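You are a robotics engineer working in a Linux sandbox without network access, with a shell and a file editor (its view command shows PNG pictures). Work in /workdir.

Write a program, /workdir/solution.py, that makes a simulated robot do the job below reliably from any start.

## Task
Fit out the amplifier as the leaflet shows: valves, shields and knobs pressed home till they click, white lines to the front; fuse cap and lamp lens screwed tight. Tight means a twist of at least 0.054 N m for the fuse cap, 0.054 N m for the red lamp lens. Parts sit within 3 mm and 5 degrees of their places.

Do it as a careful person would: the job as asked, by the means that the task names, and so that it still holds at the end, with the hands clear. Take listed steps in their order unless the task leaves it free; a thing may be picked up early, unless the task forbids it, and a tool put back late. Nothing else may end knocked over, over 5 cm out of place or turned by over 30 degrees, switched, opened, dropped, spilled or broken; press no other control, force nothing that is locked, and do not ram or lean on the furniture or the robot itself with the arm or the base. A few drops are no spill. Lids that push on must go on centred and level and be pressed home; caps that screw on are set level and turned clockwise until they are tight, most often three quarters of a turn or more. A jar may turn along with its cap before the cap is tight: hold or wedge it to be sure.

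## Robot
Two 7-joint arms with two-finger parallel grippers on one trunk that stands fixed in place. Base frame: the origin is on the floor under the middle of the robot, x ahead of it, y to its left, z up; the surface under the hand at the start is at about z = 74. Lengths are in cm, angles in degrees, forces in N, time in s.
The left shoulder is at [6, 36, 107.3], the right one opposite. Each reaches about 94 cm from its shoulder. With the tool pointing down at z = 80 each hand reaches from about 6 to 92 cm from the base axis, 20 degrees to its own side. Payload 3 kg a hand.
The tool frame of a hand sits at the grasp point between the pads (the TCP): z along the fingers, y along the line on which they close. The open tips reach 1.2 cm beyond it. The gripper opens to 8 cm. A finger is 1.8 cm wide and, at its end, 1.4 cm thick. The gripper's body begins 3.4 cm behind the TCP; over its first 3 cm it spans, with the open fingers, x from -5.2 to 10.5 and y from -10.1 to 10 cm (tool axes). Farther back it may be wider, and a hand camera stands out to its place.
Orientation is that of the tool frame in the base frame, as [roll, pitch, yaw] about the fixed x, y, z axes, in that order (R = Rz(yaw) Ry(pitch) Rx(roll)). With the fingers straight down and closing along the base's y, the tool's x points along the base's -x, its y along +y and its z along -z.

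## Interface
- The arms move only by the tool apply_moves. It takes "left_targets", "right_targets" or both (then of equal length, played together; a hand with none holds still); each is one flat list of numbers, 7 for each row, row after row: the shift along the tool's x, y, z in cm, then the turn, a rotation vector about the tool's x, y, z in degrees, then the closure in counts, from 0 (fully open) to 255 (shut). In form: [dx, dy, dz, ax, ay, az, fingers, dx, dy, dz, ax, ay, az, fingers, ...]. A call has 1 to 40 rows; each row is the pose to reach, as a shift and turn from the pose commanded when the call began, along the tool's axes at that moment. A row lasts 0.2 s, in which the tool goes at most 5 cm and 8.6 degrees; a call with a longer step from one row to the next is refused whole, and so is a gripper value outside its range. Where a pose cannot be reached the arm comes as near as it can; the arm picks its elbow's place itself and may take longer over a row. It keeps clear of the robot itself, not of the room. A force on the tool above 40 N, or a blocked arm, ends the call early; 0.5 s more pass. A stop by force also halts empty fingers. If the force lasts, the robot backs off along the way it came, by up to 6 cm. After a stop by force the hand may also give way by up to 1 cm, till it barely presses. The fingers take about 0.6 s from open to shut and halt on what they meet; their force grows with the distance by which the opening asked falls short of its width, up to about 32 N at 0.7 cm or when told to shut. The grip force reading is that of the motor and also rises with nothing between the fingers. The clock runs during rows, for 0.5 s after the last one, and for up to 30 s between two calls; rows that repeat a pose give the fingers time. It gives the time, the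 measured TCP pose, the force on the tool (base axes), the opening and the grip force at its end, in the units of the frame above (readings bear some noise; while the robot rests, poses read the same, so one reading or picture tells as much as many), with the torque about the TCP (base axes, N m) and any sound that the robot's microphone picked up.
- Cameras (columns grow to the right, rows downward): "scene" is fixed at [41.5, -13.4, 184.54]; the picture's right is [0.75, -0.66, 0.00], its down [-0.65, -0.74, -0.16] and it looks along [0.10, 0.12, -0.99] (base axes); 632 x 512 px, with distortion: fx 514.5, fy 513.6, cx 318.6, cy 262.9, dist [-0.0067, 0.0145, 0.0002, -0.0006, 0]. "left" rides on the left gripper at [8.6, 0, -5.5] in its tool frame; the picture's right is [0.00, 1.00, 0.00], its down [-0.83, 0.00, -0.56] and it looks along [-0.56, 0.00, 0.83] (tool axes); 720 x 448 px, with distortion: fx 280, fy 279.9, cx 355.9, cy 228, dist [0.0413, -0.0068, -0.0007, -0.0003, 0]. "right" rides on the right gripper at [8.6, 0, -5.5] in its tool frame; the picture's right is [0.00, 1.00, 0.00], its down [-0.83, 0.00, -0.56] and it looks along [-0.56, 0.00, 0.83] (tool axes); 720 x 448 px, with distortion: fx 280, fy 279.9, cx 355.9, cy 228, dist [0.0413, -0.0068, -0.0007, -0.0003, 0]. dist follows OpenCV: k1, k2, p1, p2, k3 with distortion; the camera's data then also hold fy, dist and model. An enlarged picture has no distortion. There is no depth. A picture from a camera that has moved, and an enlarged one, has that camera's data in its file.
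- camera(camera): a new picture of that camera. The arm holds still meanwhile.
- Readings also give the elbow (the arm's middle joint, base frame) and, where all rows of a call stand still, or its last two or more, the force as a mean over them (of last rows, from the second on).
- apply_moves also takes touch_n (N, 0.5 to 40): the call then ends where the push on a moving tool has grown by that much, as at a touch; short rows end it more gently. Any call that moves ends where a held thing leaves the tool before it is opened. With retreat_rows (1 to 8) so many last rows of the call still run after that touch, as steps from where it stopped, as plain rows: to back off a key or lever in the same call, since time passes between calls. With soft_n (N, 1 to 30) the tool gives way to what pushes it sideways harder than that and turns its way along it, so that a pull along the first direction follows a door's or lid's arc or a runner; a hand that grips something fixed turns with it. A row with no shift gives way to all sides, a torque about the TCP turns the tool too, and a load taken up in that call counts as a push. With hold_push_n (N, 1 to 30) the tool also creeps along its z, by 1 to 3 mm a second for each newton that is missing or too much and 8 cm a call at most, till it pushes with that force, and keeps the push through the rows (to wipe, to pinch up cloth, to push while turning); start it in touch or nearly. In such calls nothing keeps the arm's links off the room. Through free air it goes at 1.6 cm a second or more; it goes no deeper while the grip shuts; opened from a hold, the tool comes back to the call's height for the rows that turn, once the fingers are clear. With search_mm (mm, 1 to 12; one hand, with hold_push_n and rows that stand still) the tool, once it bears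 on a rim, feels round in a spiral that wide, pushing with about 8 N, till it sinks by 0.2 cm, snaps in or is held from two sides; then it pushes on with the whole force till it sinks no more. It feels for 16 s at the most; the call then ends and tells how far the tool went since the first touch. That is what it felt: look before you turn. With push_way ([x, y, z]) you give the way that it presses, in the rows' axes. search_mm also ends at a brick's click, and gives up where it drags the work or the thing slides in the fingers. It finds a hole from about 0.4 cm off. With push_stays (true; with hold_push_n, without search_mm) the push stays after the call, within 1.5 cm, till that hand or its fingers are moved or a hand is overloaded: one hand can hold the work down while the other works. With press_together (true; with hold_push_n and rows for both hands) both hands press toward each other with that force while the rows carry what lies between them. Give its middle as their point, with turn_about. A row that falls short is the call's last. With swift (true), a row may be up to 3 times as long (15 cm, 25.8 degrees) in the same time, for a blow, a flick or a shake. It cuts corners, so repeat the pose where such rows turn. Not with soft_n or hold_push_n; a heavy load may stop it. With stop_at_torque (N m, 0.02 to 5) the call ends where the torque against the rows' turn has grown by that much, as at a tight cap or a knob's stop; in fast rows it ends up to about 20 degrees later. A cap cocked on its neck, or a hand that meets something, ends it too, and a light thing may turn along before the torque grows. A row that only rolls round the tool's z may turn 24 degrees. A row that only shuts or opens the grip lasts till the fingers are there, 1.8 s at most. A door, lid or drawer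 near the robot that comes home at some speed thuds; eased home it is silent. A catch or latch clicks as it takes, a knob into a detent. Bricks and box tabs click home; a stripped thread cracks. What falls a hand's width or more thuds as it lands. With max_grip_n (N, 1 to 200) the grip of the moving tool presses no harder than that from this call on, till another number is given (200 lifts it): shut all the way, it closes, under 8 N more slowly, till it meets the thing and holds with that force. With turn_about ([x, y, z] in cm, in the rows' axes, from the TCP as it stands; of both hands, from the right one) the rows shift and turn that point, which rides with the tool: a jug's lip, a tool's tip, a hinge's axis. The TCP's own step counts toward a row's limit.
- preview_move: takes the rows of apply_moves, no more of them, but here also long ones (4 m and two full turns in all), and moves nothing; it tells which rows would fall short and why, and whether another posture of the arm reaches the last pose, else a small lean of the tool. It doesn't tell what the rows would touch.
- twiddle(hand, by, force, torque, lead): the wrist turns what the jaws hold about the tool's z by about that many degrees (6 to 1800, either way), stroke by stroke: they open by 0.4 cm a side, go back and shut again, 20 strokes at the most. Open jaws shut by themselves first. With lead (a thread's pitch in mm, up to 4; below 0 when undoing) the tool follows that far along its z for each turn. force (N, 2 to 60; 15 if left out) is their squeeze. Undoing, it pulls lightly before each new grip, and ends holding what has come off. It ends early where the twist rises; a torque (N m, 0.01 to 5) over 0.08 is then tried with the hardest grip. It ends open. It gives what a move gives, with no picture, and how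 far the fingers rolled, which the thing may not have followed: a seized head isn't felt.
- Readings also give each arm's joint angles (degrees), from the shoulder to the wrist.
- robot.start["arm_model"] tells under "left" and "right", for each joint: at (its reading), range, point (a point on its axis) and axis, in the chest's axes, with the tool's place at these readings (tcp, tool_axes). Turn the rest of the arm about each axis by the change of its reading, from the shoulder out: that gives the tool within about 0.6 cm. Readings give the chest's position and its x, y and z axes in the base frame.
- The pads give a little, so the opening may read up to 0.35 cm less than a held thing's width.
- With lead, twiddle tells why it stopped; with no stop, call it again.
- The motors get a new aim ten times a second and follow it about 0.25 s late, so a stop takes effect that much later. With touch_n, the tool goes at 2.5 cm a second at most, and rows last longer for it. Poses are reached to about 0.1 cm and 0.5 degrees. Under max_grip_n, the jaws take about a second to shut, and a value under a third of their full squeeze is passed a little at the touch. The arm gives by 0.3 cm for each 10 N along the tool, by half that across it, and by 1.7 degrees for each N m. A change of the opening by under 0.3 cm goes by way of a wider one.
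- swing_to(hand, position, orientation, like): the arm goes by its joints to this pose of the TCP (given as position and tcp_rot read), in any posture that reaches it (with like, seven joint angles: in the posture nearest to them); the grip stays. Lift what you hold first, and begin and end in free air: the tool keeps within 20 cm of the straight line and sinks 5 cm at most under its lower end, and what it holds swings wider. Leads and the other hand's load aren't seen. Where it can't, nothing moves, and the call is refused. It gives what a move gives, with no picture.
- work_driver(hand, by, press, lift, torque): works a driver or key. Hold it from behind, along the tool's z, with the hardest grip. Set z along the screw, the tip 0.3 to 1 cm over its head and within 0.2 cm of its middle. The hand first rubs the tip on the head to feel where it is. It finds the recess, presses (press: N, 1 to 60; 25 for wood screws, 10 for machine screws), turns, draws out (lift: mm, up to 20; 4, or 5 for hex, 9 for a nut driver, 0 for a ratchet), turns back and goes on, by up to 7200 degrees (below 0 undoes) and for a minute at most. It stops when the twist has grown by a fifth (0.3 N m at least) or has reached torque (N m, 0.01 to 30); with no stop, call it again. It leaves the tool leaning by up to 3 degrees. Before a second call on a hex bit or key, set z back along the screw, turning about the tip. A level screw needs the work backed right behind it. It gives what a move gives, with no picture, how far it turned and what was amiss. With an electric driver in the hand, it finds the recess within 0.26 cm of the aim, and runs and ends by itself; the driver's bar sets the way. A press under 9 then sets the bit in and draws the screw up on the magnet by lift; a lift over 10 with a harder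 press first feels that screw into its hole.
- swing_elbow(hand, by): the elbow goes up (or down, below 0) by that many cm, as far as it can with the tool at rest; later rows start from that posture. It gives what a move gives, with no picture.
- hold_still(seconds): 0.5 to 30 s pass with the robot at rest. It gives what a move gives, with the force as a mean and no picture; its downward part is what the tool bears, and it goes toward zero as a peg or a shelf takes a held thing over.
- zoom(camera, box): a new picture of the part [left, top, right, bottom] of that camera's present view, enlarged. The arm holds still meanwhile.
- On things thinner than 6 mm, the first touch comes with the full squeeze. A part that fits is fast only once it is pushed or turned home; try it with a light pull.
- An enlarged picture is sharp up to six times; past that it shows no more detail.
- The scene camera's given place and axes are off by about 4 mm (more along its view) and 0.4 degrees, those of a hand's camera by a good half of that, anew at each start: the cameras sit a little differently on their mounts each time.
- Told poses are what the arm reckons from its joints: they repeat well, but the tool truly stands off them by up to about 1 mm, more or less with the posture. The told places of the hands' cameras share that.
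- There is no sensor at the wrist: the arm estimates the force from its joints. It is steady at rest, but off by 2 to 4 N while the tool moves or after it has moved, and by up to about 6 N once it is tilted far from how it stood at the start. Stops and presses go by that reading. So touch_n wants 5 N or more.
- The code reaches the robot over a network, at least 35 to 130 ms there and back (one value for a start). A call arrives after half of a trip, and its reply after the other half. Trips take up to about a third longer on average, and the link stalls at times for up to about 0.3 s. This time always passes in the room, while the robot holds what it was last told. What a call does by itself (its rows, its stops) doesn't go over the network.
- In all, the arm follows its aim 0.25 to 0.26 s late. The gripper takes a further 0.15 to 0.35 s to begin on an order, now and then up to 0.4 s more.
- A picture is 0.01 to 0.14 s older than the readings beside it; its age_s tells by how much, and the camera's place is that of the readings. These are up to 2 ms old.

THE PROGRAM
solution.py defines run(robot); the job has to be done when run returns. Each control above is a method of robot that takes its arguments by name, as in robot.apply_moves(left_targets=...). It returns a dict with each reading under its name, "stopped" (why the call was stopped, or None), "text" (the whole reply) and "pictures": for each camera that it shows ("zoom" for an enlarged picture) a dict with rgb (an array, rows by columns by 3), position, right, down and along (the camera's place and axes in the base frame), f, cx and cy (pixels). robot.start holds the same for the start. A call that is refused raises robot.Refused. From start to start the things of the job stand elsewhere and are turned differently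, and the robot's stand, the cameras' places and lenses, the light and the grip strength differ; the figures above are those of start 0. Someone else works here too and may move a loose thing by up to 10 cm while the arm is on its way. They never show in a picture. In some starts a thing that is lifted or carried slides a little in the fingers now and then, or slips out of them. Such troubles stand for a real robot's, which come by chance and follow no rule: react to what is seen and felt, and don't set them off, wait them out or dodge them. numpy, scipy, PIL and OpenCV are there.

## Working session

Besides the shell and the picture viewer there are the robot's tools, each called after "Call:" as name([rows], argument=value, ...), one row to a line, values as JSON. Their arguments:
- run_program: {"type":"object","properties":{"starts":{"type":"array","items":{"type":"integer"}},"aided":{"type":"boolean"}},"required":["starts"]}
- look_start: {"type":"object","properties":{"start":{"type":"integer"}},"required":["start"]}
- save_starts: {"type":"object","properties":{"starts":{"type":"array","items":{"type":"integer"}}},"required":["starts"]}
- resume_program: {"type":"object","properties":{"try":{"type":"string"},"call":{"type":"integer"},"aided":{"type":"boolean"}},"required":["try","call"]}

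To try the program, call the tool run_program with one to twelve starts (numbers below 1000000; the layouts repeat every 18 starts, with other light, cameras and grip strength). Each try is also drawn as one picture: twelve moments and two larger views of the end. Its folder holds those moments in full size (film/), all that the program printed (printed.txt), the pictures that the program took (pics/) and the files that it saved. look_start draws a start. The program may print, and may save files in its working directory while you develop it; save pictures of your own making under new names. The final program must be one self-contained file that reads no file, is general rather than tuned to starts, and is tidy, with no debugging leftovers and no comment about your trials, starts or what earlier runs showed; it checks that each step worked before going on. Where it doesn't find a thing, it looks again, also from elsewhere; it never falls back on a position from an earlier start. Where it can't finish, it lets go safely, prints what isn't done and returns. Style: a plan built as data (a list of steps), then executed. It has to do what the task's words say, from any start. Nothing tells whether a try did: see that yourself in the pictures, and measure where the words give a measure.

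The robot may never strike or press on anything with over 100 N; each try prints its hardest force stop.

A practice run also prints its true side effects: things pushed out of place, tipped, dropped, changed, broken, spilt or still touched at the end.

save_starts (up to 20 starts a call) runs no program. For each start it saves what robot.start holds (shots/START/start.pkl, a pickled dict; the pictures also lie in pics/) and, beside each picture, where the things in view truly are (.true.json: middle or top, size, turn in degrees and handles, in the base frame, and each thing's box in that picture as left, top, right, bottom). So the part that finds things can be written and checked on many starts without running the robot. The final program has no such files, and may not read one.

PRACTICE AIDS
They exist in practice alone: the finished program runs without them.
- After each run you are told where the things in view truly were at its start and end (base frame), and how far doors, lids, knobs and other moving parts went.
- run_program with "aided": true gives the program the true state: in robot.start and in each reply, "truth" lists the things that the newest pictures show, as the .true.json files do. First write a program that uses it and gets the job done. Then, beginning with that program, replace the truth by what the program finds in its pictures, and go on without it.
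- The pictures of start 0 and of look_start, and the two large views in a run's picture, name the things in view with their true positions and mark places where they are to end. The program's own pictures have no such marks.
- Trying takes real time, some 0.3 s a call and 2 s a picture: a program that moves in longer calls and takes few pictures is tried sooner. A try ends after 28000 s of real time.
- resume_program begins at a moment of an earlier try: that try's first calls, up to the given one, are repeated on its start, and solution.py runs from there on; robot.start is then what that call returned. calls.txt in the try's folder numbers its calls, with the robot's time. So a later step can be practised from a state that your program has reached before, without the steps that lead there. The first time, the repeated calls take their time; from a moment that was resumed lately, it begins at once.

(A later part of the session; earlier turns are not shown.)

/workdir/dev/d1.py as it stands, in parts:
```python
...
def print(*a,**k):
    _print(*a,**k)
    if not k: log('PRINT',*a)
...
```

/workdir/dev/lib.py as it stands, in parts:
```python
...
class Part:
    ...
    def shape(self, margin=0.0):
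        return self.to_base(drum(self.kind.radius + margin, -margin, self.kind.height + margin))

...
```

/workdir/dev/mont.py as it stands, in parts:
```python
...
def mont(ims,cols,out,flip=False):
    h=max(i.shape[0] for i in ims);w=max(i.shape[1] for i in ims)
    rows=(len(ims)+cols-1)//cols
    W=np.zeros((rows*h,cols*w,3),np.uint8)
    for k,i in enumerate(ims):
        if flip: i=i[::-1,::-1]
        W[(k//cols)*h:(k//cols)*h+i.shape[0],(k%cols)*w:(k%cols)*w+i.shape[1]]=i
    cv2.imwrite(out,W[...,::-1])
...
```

Call:
run_program(starts=[76,77,78,79,80,81,82,83,84,85])

```text
start 76: the program ran to its end; ended at 2200 s after 1363 calls; force stops 0; side effects: none; picture: runs/036_start76/film.png
truly, at the start (base frame, cm): fuse middle [58.5, 15.5, 75.9], turned -64.0 degrees; small preamp valve middle [62.3, 17.4, 77.7], turned -64.0 degrees; valve shield middle [75.3, -27.0, 76.9], turned -113.0 degrees; small preamp valve middle [68.6, 20.4, 77.7], turned -64.0 degrees; valve shield middle [73.1, -42.2, 76.9], turned -89.0 degrees; small preamp valve middle [74.9, 23.5, 77.7], turned -64.0 degrees; valve shield middle [80.6, -40.0, 76.9], turned -67.0 degrees; black power valve middle [64.9, 25.3, 79.5], turned -64.0 degrees; black power valve middle [71.1, 28.4, 79.5], turned -64.0 degrees; red rectifier valve middle [58.6, 22.2, 78.7], turned -64.0 degrees; cream knob middle [55.9, -28.4, 74.8], turned -107.0 degrees; cream knob middle [74.6, -36.0, 74.8], turned -99.0 degrees; cream knob middle [52.6, -36.0, 74.8], turned -84.0 degrees; cream knob middle [78.9, -34.2, 74.8], turned -111.0 degrees; cream knob middle [66.4, -38.7, 74.8], turned -83.0 degrees; fuse cap middle [82.8, -44.7, 75.0], turned 24.0 degrees
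truly, at the end (base frame, cm): small preamp valve middle [70.4, 8.0, 82.4], turned -91.0 degrees; valve shield middle [70.4, 8.0, 82.7], turned 147.0 degrees; small preamp valve middle [70.4, 2.6, 82.4], turned -90.0 degrees; valve shield middle [70.4, 2.6, 82.7], turned -125.0 degrees; small preamp valve middle [70.4, -2.8, 82.4], turned -89.0 degrees; valve shield middle [70.4, -2.8, 82.7], turned -31.0 degrees; black power valve middle [70.4, -8.7, 84.8], turned -90.0 degrees; black power valve middle [70.5, -14.4, 84.8], turned -89.0 degrees; red rectifier valve middle [70.4, -20.1, 84.0], turned -90.0 degrees; cream knob middle [64.1, 8.0, 80.7], turned -91.0 degrees; cream knob middle [64.1, 3.3, 80.7], turned -90.0 degrees; cream knob middle [64.1, -10.8, 80.7], turned -90.0 degrees; cream knob middle [64.1, -1.4, 80.7], turned -90.0 degrees; cream knob middle [64.1, -6.1, 80.7], turned -89.0 degrees; fuse cap middle [64.1, -20.2, 82.2], turned 114.0 degrees; red lamp lens middle [64.1, -15.5, 81.0], turned -87.0 degrees
Trouble with the knob: the right hand was held up (stopped in row 10 (right hand): the held thing left the tool; the commanded pose is now the measured one).
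All parts are fitted.

start 77: the program ran to its end; ended at 2250 s after 1493 calls; force stops 0; side effects: none; picture: runs/036_start77/film.png
truly, at the start (base frame, cm): fuse middle [54.7, 28.2, 75.9], turned -60.0 degrees; small preamp valve middle [58.3, 30.3, 77.7], turned -60.0 degrees; valve shield middle [77.9, -21.0, 76.9], turned -99.0 degrees; small preamp valve middle [64.4, 33.8, 77.7], turned -60.0 degrees; valve shield middle [71.9, -24.9, 76.9], turned -124.0 degrees; small preamp valve middle [70.5, 37.3, 77.7], turned -60.0 degrees; valve shield middle [79.7, -31.5, 76.9], turned -88.0 degrees; black power valve middle [60.4, 38.4, 79.5], turned -60.0 degrees; black power valve middle [66.4, 41.9, 79.5], turned -60.0 degrees; red rectifier valve middle [54.3, 34.9, 78.7], turned -60.0 degrees; cream knob middle [46.5, -8.0, 74.8], turned -127.0 degrees; cream knob middle [49.7, -24.1, 74.8], turned -89.0 degrees; cream knob middle [66.8, -32.8, 74.8], turned -121.0 degrees; cream knob middle [62.5, -18.4, 74.8], turned 17.0 degrees; cream knob middle [65.0, -26.7, 74.8], turned -116.0 degrees; fuse cap middle [71.3, -15.8, 75.0], turned 67.0 degrees
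truly, at the end (base frame, cm): fuse middle [59.1, -10.2, 81.2], turned -75.0 degrees; small preamp valve middle [65.4, 18.0, 82.3], turned -92.0 degrees; valve shield middle [65.4, 12.6, 82.7], turned -178.0 degrees; small preamp valve middle [65.4, 12.6, 82.4], turned -90.0 degrees; valve shield middle [65.4, 7.2, 82.7], turned -55.0 degrees; small preamp valve middle [65.4, 7.2, 82.4], turned -89.0 degrees; valve shield middle [65.4, 18.0, 82.7], turned -33.0 degrees; black power valve middle [65.5, 1.3, 84.8], turned -90.0 degrees; black power valve middle [65.4, -4.4, 84.8], turned -90.0 degrees; red rectifier valve middle [65.5, -10.1, 84.1], turned -90.0 degrees; cream knob middle [59.1, 18.0, 80.7], turned -90.0 degrees; cream knob middle [59.1, 13.3, 80.7], turned -91.0 degrees; cream knob middle [59.1, 8.6, 80.7], turned -90.0 degrees; cream knob middle [59.1, -0.8, 80.7], turned -90.0 degrees; cream knob middle [59.1, 3.9, 80.7], turned -90.0 degrees; fuse cap middle [59.1, -10.2, 82.2], turned 22.0 degrees
Trouble with the power valve: it does not go into its place.
All parts are fitted.

start 78: the program ran to its end; ended at 2230 s after 1376 calls; force stops 0; side effects: none; picture: runs/036_start78/film.png
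truly, at the start (base frame, cm): fuse middle [57.9, 26.5, 75.9], turned -77.0 degrees; small preamp valve middle [62.0, 27.4, 77.7], turned -77.0 degrees; valve shield middle [84.5, -26.4, 76.9], turned -77.0 degrees; small preamp valve middle [68.9, 28.9, 77.7], turned -77.0 degrees; valve shield middle [70.2, -33.5, 76.9], turned -102.0 degrees; small preamp valve middle [75.7, 30.5, 77.7], turned -77.0 degrees; valve shield middle [85.4, -31.8, 76.9], turned -147.0 degrees; black power valve middle [66.4, 34.5, 79.5], turned -77.0 degrees; black power valve middle [73.2, 36.1, 79.5], turned -77.0 degrees; red rectifier valve middle [59.5, 33.0, 78.7], turned -77.0 degrees; cream knob middle [51.8, -21.6, 74.8], turned -115.0 degrees; cream knob middle [47.6, -18.6, 74.8], turned -76.0 degrees; cream knob middle [49.1, -31.1, 74.8], turned -89.0 degrees; cream knob middle [59.0, -25.3, 74.8], turned -111.0 degrees; cream knob middle [73.3, -20.8, 74.8], turned -3.0 degrees; fuse cap middle [54.3, -33.3, 75.0], turned 79.0 degrees
truly, at the end (base frame, cm): small preamp valve middle [65.4, 13.0, 82.4], turned -91.0 degrees; valve shield middle [65.4, 2.2, 82.7], turned 167.0 degrees; small preamp valve middle [65.4, 7.6, 82.3], turned -89.0 degrees; valve shield middle [65.4, 13.0, 82.7], turned 118.0 degrees; small preamp valve middle [65.4, 2.2, 82.4], turned -90.0 degrees; valve shield middle [65.4, 7.6, 82.7], turned -86.0 degrees; black power valve middle [65.5, -3.7, 84.8], turned -90.0 degrees; black power valve middle [65.5, -9.4, 84.8], turned -91.0 degrees; red rectifier valve middle [65.4, -15.1, 84.0], turned -88.0 degrees; cream knob middle [59.1, -1.1, 80.7], turned -90.0 degrees; cream knob middle [59.1, 13.0, 80.7], turned -92.0 degrees; cream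 knob middle [59.1, 8.3, 80.7], turned -90.0 degrees; cream knob middle [59.1, -5.8, 80.7], turned -90.0 degrees; cream knob middle [59.1, 3.6, 80.7], turned -90.0 degrees; fuse cap middle [59.1, -15.2, 82.2], turned 155.0 degrees; red lamp lens middle [59.1, -10.5, 81.0], turned 92.0 degrees
Trouble with the knob: the right hand was held up (stopped in row 17 (right hand): the held thing left the tool; the commanded pose is now the measured one).
All parts are fitted.

start 79: the program ran to its end; ended at 1902 s after 1209 calls; force stops 0; side effects: none; picture: runs/036_start79/film.png
truly, at the start (base frame, cm): fuse middle [61.5, 22.5, 75.9], turned -91.0 degrees; small preamp valve middle [65.7, 22.4, 77.7], turned -91.0 degrees; valve shield middle [74.9, -25.0, 76.9], turned -73.0 degrees; small preamp valve middle [72.7, 22.3, 77.7], turned -91.0 degrees; valve shield middle [80.7, -20.0, 76.9], turned -105.0 degrees; small preamp valve middle [79.7, 22.1, 77.7], turned -91.0 degrees; valve shield middle [72.0, -30.0, 76.9], turned -101.0 degrees; black power valve middle [71.6, 28.3, 79.5], turned -91.0 degrees; black power valve middle [78.6, 28.1, 79.5], turned -91.0 degrees; red rectifier valve middle [64.6, 28.4, 78.7], turned -91.0 degrees; cream knob middle [50.1, -11.3, 74.8], turned -121.0 degrees; cream knob middle [54.7, -33.8, 74.8], turned -118.0 degrees; cream knob middle [59.7, -34.3, 74.8], turned -84.0 degrees; cream knob middle [59.7, -24.5, 74.8], turned -144.0 degrees; cream knob middle [67.4, -29.8, 74.8], turned 18.0 degrees; fuse cap middle [83.1, -31.5, 75.0], turned -87.0 degrees
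truly, at the end (base frame, cm): fuse middle [59.1, -15.2, 81.2], turned 5.0 degrees; small preamp valve middle [65.4, 13.0, 82.4], turned -91.0 degrees; valve shield middle [65.4, 13.0, 82.7], turned 38.0 degrees; small preamp valve middle [65.4, 7.6, 82.3], turned -90.0 degrees; valve shield middle [65.4, 2.2, 82.7], turned -155.0 degrees; small preamp valve middle [65.4, 2.2, 82.3], turned -90.0 degrees; valve shield middle [65.4, 7.6, 82.7], turned -16.0 degrees; black power valve middle [65.4, -3.7, 84.8], turned -90.0 degrees; black power valve middle [65.4, -9.4, 84.8], turned -90.0 degrees; red rectifier valve middle [65.4, -15.1, 84.0], turned -89.0 degrees; cream knob middle [59.1, -1.1, 80.7], turned -88.0 degrees; cream knob middle [59.1, 13.0, 80.7], turned -92.0 degrees; cream knob middle [59.1, 3.6, 80.7], turned -89.0 degrees; cream knob middle [59.1, -5.8, 80.7], turned -90.0 degrees; cream knob middle [59.1, 8.3, 80.7], turned -89.0 degrees; fuse cap middle [59.1, -15.2, 82.2], turned -47.0 degrees
All parts are fitted.

start 80: the program ran to its end; ended at 1989 s after 1287 calls; force stops 0; side effects: none; picture: runs/036_start80/film.png
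truly, at the start (base frame, cm): fuse middle [62.8, 34.9, 75.9], turned -91.0 degrees; small preamp valve middle [67.0, 34.9, 77.7], turned -91.0 degrees; valve shield middle [79.2, -15.0, 76.9], turned -59.0 degrees; small preamp valve middle [74.0, 34.8, 77.7], turned -91.0 degrees; valve shield middle [88.7, -20.2, 76.9], turned -114.0 degrees; small preamp valve middle [81.0, 34.7, 77.7], turned -91.0 degrees; valve shield middle [79.1, -30.8, 76.9], turned -86.0 degrees; black power valve middle [72.9, 40.8, 79.5], turned -91.0 degrees; black power valve middle [79.9, 40.7, 79.5], turned -91.0 degrees; red rectifier valve middle [65.9, 40.9, 78.7], turned -91.0 degrees; cream knob middle [69.3, -12.5, 74.8], turned -67.0 degrees; cream knob middle [50.0, -12.7, 74.8], turned 121.0 degrees; cream knob middle [57.6, -25.2, 74.8], turned -80.0 degrees; cream knob middle [60.1, -14.3, 74.8], turned -97.0 degrees; cream knob middle [79.2, -23.3, 74.8], turned 108.0 degrees; fuse cap middle [88.1, -27.1, 75.0], turned -54.0 degrees
truly, at the end (base frame, cm): fuse middle [59.1, -5.2, 81.2], turned 70.0 degrees; small preamp valve middle [65.3, 23.0, 82.4], turned -91.0 degrees; valve shield middle [65.4, 23.0, 82.7], turned 27.0 degrees; valve shield middle [65.4, 12.2, 82.7], turned -58.0 degrees; valve shield middle [65.4, 17.6, 82.7], turned -41.0 degrees; black power valve middle [65.4, 6.3, 84.8], turned -90.0 degrees; black power valve middle [65.4, 0.6, 84.8], turned -91.0 degrees; red rectifier valve middle [65.4, -5.1, 84.0], turned -89.0 degrees; cream knob middle [59.1, 8.9, 80.7], turned -90.0 degrees; cream knob middle [59.1, 13.6, 80.7], turned -90.0 degrees; cream knob middle [59.1, 23.0, 80.7], turned -89.0 degrees; cream knob middle [59.1, 4.2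, 80.7], turned -90.0 degrees; cream knob middle [59.1, 18.3, 80.7], turned -90.0 degrees; fuse cap middle [59.1, -5.2, 82.2], turned -23.0 degrees; red lamp lens middle [59.1, -0.5, 81.0], turned -180.0 degrees; red jack plug middle [61.2, -33.3, 74.7], turned -90.0 degrees
All parts are fitted.

start 81: the program ran to its end; ended at 1995 s after 1280 calls; force stops 0; side effects: none; picture: runs/036_start81/film.png
truly, at the start (base frame, cm): fuse middle [57.9, 43.3, 75.9], turned -119.0 degrees; small preamp valve middle [61.6, 41.3, 77.7], turned -119.0 degrees; valve shield middle [77.6, -11.9, 76.9], turned -127.0 degrees; small preamp valve middle [67.8, 37.9, 77.7], turned -119.0 degrees; valve shield middle [77.6, -17.6, 76.9], turned -78.0 degrees; small preamp valve middle [73.9, 34.6, 77.7], turned -119.0 degrees; valve shield middle [78.1, -29.8, 76.9], turned -97.0 degrees; black power valve middle [69.6, 43.8, 79.5], turned -119.0 degrees; black power valve middle [75.7, 40.4, 79.5], turned -119.0 degrees; red rectifier valve middle [63.4, 47.1, 78.7], turned -119.0 degrees; cream knob middle [47.2, -8.8, 74.8], turned -77.0 degrees; cream knob middle [56.0, -14.7, 74.8], turned -118.0 degrees; cream knob middle [71.5, -21.7, 74.8], turned -54.0 degrees; cream knob middle [69.6, -11.3, 74.8], turned -149.0 degrees; cream knob middle [65.3, -25.1, 74.8], turned -119.0 degrees; fuse cap middle [47.2, -1.4, 75.0], turned 68.0 degrees
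truly, at the end (base frame, cm): small preamp valve middle [65.4, 23.0, 82.4], turned -91.0 degrees; valve shield middle [65.4, 17.6, 82.7], turned -32.0 degrees; small preamp valve middle [65.4, 17.6, 82.4], turned -90.0 degrees; valve shield middle [65.4, 12.2, 82.7], turned -9.0 degrees; small preamp valve middle [65.4, 12.2, 82.4], turned -89.0 degrees; valve shield middle [65.4, 23.0, 82.7], turned -32.0 degrees; black power valve middle [65.4, 6.3, 84.8], turned -90.0 degrees; black power valve middle [65.4, 0.6, 84.8], turned -91.0 degrees; red rectifier valve middle [65.4, -5.1, 84.0], turned -90.0 degrees; cream knob middle [59.1, 23.0, 80.7], turned -92.0 degrees; cream knob middle [59.1, 4.2, 80.7], turned -92.0 degrees; cream knob middle [59.1, 18.3, 80.7], turned -91.0 degrees; cream knob middle [59.1, 8.9, 80.7], turned -90.0 degrees; cream knob middle [59.1, 13.6, 80.7], turned -89.0 degrees; fuse cap middle [59.1, -5.2, 82.2], turned 108.0 degrees; red lamp lens middle [59.1, -0.5, 81.0], turned -85.0 degrees
Trouble with the shield: it slipped out of the fingers.
All parts are fitted.

start 82: the program ran to its end; ended at 1761 s after 1130 calls; force stops 0; side effects: none; picture: runs/036_start82/film.png
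truly, at the start (base frame, cm): fuse middle [67.6, 27.6, 75.9], turned -79.0 degrees; small preamp valve middle [71.7, 28.4, 77.7], turned -79.0 degrees; valve shield middle [77.9, -19.3, 76.9], turned -111.0 degrees; small preamp valve middle [78.6, 29.7, 77.7], turned -79.0 degrees; valve shield middle [75.3, -28.9, 76.9], turned -70.0 degrees; small preamp valve middle [85.5, 30.9, 77.7], turned -79.0 degrees; valve shield middle [82.3, -29.5, 76.9], turned -104.0 degrees; black power valve middle [76.3, 35.3, 79.5], turned -79.0 degrees; black power valve middle [83.2, 36.6, 79.5], turned -79.0 degrees; red rectifier valve middle [69.4, 34.1, 78.7], turned -79.0 degrees; cream knob middle [60.1, -20.9, 74.8], turned -92.0 degrees; cream knob middle [62.1, -27.3, 74.8], turned -74.0 degrees; cream knob middle [69.2, -33.4, 74.8], turned -121.0 degrees; cream knob middle [67.6, -17.2, 74.8], turned -67.0 degrees; cream knob middle [70.4, -24.9, 74.8], turned -119.0 degrees; fuse cap middle [84.2, -35.1, 75.0], turned 160.0 degrees
truly, at the end (base frame, cm): fuse middle [64.1, -10.2, 81.2], turned 61.0 degrees; small preamp valve middle [70.4, 18.0, 82.3], turned -90.0 degrees; valve shield middle [70.4, 12.6, 82.7], turned -90.0 degrees; valve shield middle [70.4, 18.0, 82.7], turned -55.0 degrees; valve shield middle [70.4, 7.2, 82.7], turned -43.0 degrees; black power valve middle [70.6, 1.3, 84.8], turned -90.0 degrees; black power valve middle [70.4, -4.4, 84.8], turned -90.0 degrees; red rectifier valve middle [70.5, -10.1, 84.0], turned -90.0 degrees; cream knob middle [64.1, 18.0, 80.7], turned -90.0 degrees; cream knob middle [64.1, 3.9, 80.7], turned -90.0 degrees; cream knob middle [64.1, 13.3, 80.7], turned -89.0 degrees; cream knob middle [64.1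, -0.8, 80.7], turned -90.0 degrees; cream knob middle [64.1, 8.6, 80.7], turned -89.0 degrees; fuse cap middle [64.1, -10.2, 82.2], turned 140.0 degrees; red lamp lens middle [64.1, -5.5, 81.0], turned 95.0 degrees; red jack plug middle [66.2, -38.3, 74.7], turned -90.0 degrees
All parts are fitted.

start 83: the program ran to its end; ended at 2001 s after 1344 calls; force stops 0; side effects: none; picture: runs/036_start83/film.png
truly, at the start (base frame, cm): fuse middle [53.4, 32.2, 75.9], turned -121.0 degrees; small preamp valve middle [57.0, 30.0, 77.7], turned -121.0 degrees; valve shield middle [87.3, -18.3, 76.9], turned -106.0 degrees; small preamp valve middle [63.0, 26.5, 77.7], turned -121.0 degrees; valve shield middle [89.9, -25.8, 76.9], turned -95.0 degrees; small preamp valve middle [69.1, 22.9, 77.7], turned -121.0 degrees; valve shield middle [73.2, -36.8, 76.9], turned -102.0 degrees; black power valve middle [65.1, 32.2, 79.5], turned -121.0 degrees; black power valve middle [71.1, 28.6, 79.5], turned -121.0 degrees; red rectifier valve middle [59.1, 35.8, 78.7], turned -121.0 degrees; cream knob middle [60.6, -24.8, 74.8], turned -96.0 degrees; cream knob middle [53.5, -20.7, 74.8], turned -61.0 degrees; cream knob middle [58.3, -29.4, 74.8], turned -126.0 degrees; cream knob middle [76.5, -20.6, 74.8], turned -81.0 degrees; cream knob middle [71.2, -21.1, 74.8], turned -96.0 degrees; fuse cap middle [91.9, -18.6, 75.0], turned 103.0 degrees
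truly, at the end (base frame, cm): valve shield middle [65.4, 7.6, 82.7], turned -85.0 degrees; small preamp valve middle [65.4, 7.6, 82.3], turned -89.0 degrees; valve shield middle [65.4, 2.2, 82.7], turned -36.0 degrees; small preamp valve middle [65.4, 2.2, 82.4], turned -89.0 degrees; valve shield middle [65.4, 13.0, 82.7], turned -101.0 degrees; black power valve middle [65.5, -3.7, 84.8], turned -89.0 degrees; black power valve middle [65.5, -9.4, 84.8], turned -90.0 degrees; red rectifier valve middle [65.4, -15.1, 84.0], turned -89.0 degrees; cream knob middle [59.1, 3.6, 80.7], turned -90.0 degrees; cream knob middle [59.1, 8.3, 80.7], turned -91.0 degrees; cream knob middle [59.1, 13.0, 80.7], turned -92.0 degrees; cream knob middle [59.1, -1.1, 80.7], turned -88.0 degrees; cream knob middle [59.1, -5.8, 80.7], turned -90.0 degrees; fuse cap middle [59.1, -15.2, 82.2], turned 86.0 degrees; red lamp lens middle [59.1, -10.5, 81.0], turned 169.0 degrees; valve rack middle [63.5, 29.6, 74.9], turned -121.0 degrees
All parts are fitted.

start 84: the program ran to its end; ended at 1972 s after 1317 calls; force stops 0; side effects: none; picture: runs/036_start84/film.png
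truly, at the start (base frame, cm): fuse middle [51.0, 39.4, 75.9], turned -98.0 degrees; small preamp valve middle [55.2, 38.8, 77.7], turned -98.0 degrees; valve shield middle [69.7, -18.3, 76.9], turned -63.0 degrees; small preamp valve middle [62.1, 37.9, 77.7], turned -98.0 degrees; valve shield middle [88.6, -19.5, 76.9], turned -119.0 degrees; small preamp valve middle [69.1, 37.0, 77.7], turned -98.0 degrees; valve shield middle [88.6, -26.3, 76.9], turned -67.0 degrees; black power valve middle [61.7, 44.0, 79.5], turned -98.0 degrees; black power valve middle [68.7, 43.1, 79.5], turned -98.0 degrees; red rectifier valve middle [54.8, 45.0, 78.7], turned -98.0 degrees; cream knob middle [52.7, -6.0, 74.8], turned -21.0 degrees; cream knob middle [55.3, -21.0, 74.8], turned -93.0 degrees; cream knob middle [57.2, -25.3, 74.8], turned -120.0 degrees; cream knob middle [50.9, -13.3, 74.8], turned -105.0 degrees; cream knob middle [62.9, -18.5, 74.8], turned -74.0 degrees; fuse cap middle [52.0, -0.1, 75.0], turned -69.0 degrees
truly, at the end (base frame, cm): fuse middle [59.1, -5.2, 81.2], turned 105.0 degrees; small preamp valve middle [65.4, 23.0, 82.4], turned -92.0 degrees; valve shield middle [65.4, 23.0, 82.7], turned 172.0 degrees; valve shield middle [65.4, 12.2, 82.7], turned -14.0 degrees; valve shield middle [65.4, 17.6, 82.7], turned 28.0 degrees; black power valve middle [65.5, 6.3, 84.8], turned -90.0 degrees; black power valve middle [65.4, 0.6, 84.8], turned -90.0 degrees; red rectifier valve middle [65.5, -5.1, 84.0], turned -89.0 degrees; cream knob middle [59.1, 23.0, 80.7], turned -92.0 degrees; cream knob middle [59.1, 13.6, 80.7], turned -90.0 degrees; cream knob middle [59.1, 4.2, 80.7], turned -90.0 degrees; cream knob middle [59.1, 8.9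, 80.7], turned -90.0 degrees; cream knob middle [59.1, 18.3, 80.7], turned -89.0 degrees; fuse cap middle [59.1, -5.2, 82.2], turned -29.0 degrees; red lamp lens middle [59.1, -0.5, 81.0], turned -152.0 degrees; red jack plug middle [61.2, -33.3, 74.7], turned -90.0 degrees
All parts are fitted.

start 85: the program ran to its end; ended at 1927 s after 1262 calls; force stops 0; side effects: none; picture: runs/036_start85/film.png
truly, at the start (base frame, cm): fuse middle [57.9, 17.0, 75.9], turned -82.0 degrees; small preamp valve middle [62.1, 17.6, 77.7], turned -82.0 degrees; valve shield middle [71.5, -29.9, 76.9], turned -76.0 degrees; small preamp valve middle [69.0, 18.6, 77.7], turned -82.0 degrees; valve shield middle [81.2, -31.5, 76.9], turned -125.0 degrees; small preamp valve middle [75.9, 19.6, 77.7], turned -82.0 degrees; valve shield middle [78.1, -37.3, 76.9], turned -63.0 degrees; black power valve middle [67.0, 24.4, 79.5], turned -82.0 degrees; black power valve middle [73.9, 25.4, 79.5], turned -82.0 degrees; red rectifier valve middle [60.0, 23.4, 78.7], turned -82.0 degrees; cream knob middle [54.5, -27.8, 74.8], turned -116.0 degrees; cream knob middle [58.9, -38.3, 74.8], turned -77.0 degrees; cream knob middle [57.9, -34.1, 74.8], turned 89.0 degrees; cream knob middle [75.8, -31.3, 74.8], turned -87.0 degrees; cream knob middle [59.6, -28.1, 74.8], turned -104.0 degrees; fuse cap middle [44.7, -18.9, 75.0], turned 39.0 degrees
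truly, at the end (base frame, cm): fuse middle [59.1, -20.2, 81.2], turned -45.0 degrees; small preamp valve middle [65.4, 8.0, 82.4], turned -90.0 degrees; valve shield middle [65.4, 8.0, 82.7], turned -101.0 degrees; small preamp valve middle [65.4, 2.6, 82.4], turned -89.0 degrees; valve shield middle [65.4, -2.8, 82.7], turned -74.0 degrees; small preamp valve middle [65.4, -2.8, 82.4], turned -89.0 degrees; valve shield middle [65.4, 2.6, 82.7], turned 9.0 degrees; black power valve middle [65.5, -8.7, 84.8], turned -89.0 degrees; black power valve middle [65.4, -14.4, 84.8], turned -90.0 degrees; red rectifier valve middle [65.4, -20.1, 84.0], turned -90.0 degrees; cream knob middle [59.1, -6.1, 80.7], turned -91.0 degrees; cream knob middle [59.1, 3.3, 80.7], turned -90.0 degrees; cream knob middle [59.1, 8.0, 80.7], turned -93.0 degrees; cream knob middle [59.1, -1.4, 80.7], turned -90.0 degrees; cream knob middle [59.1, -10.8, 80.7], turned -90.0 degrees; fuse cap middle [59.1, -20.2, 82.2], turned 115.0 degrees
All parts are fitted.
```

```bash
cd /workdir && cmp solution.py dev/clean_036.py && echo same; for s in 76 77 78 79 80 85; do cmp solution.py runs/036_start$s/solution.py; ls runs/036_start$s/pics/*_zoom.png | tail -n 2; tail -n 3 runs/036_start$s/printed.txt; done; cat dev/mont.py
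```

```text
same
runs/036_start76/pics/979_zoom.png
runs/036_start76/pics/983_zoom.png
Trouble with the knob: the right hand was held up (stopped in row 10 (right hand): the held thing left the tool; the commanded pose is now the measured one).
All parts are fitted.
runs/036_start77/pics/848_zoom.png
runs/036_start77/pics/905_zoom.png
Trouble with the power valve: it does not go into its place.
All parts are fitted.
runs/036_start78/pics/745_zoom.png
runs/036_start78/pics/961_zoom.png
Trouble with the knob: the right hand was held up (stopped in row 17 (right hand): the held thing left the tool; the commanded pose is now the measured one).
All parts are fitted.
runs/036_start79/pics/730_zoom.png
runs/036_start79/pics/956_zoom.png
All parts are fitted.
runs/036_start80/pics/951_zoom.png
runs/036_start80/pics/992_zoom.png
All parts are fitted.
runs/036_start85/pics/771_zoom.png
runs/036_start85/pics/990_zoom.png
All parts are fitted.
import pickle,sys,numpy as np,cv2
def mont(ims,cols,out,flip=False):
    h=max(i.shape[0] for i in ims);w=max(i.shape[1] for i in ims)
    rows=(len(ims)+cols-1)//cols
    W=np.zeros((rows*h,cols*w,3),np.uint8)
    for k,i in enumerate(ims):
        if flip: i=i[::-1,::-1]
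        W[(k//cols)*h:(k//cols)*h+i.shape[0],(k%cols)*w:(k%cols)*w+i.shape[1]]=i
    cv2.imwrite(out,W[...,::-1])
if __name__=='__main__':
    o=pickle.load(open(sys.argv[1],'rb'))
    mont([o[n]['rgb'] for n in sys.argv[4:]],int(sys.argv[3]),sys.argv[2],True)
```

```bash
cd /workdir && cat > /tmp/m.py <<'E'
import sys,glob,cv2
sys.path.insert(0,'dev')
from mont import mont
ims=[]
for s in (76,78,80,77,79,85):
    f=max(glob.glob(f'runs/036_start{s}/pics/*_zoom.png'),key=lambda p:int(p.split('/')[-1].split('_')[0]))
    print(f)
    im=cv2.imread(f)[::-1,::-1,::-1].copy()
    im=cv2.resize(im,(500,int(500*im.shape[0]/im.shape[1])))
    cv2.putText(im,str(s),(10,30),0,1,(255,255,0),2)
    ims.append(im)
mont(ims,3,'/workdir/v/a.png')
E
python3 /tmp/m.py
```

```text
runs/036_start76/pics/1430_zoom.png
runs/036_start78/pics/1441_zoom.png
runs/036_start80/pics/1351_zoom.png
runs/036_start77/pics/1560_zoom.png
runs/036_start79/pics/1273_zoom.png
runs/036_start85/pics/1326_zoom.png
```

View /workdir/v/a.png

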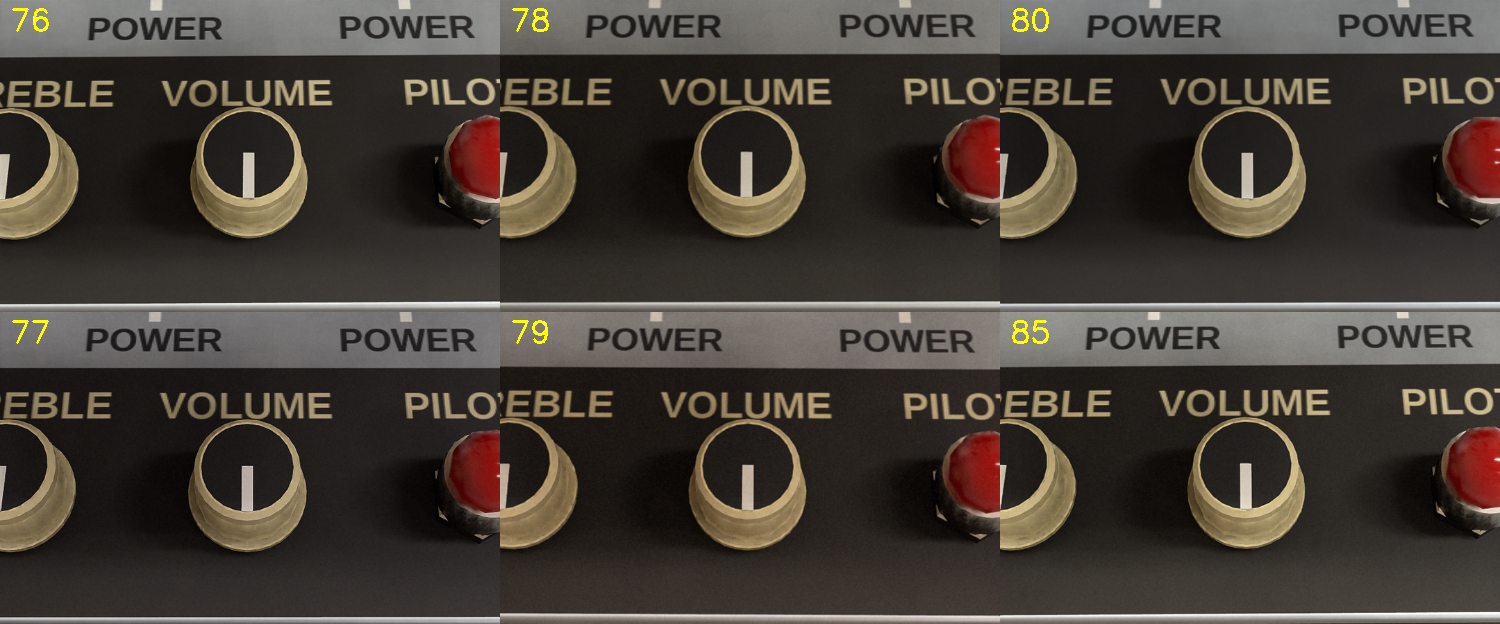

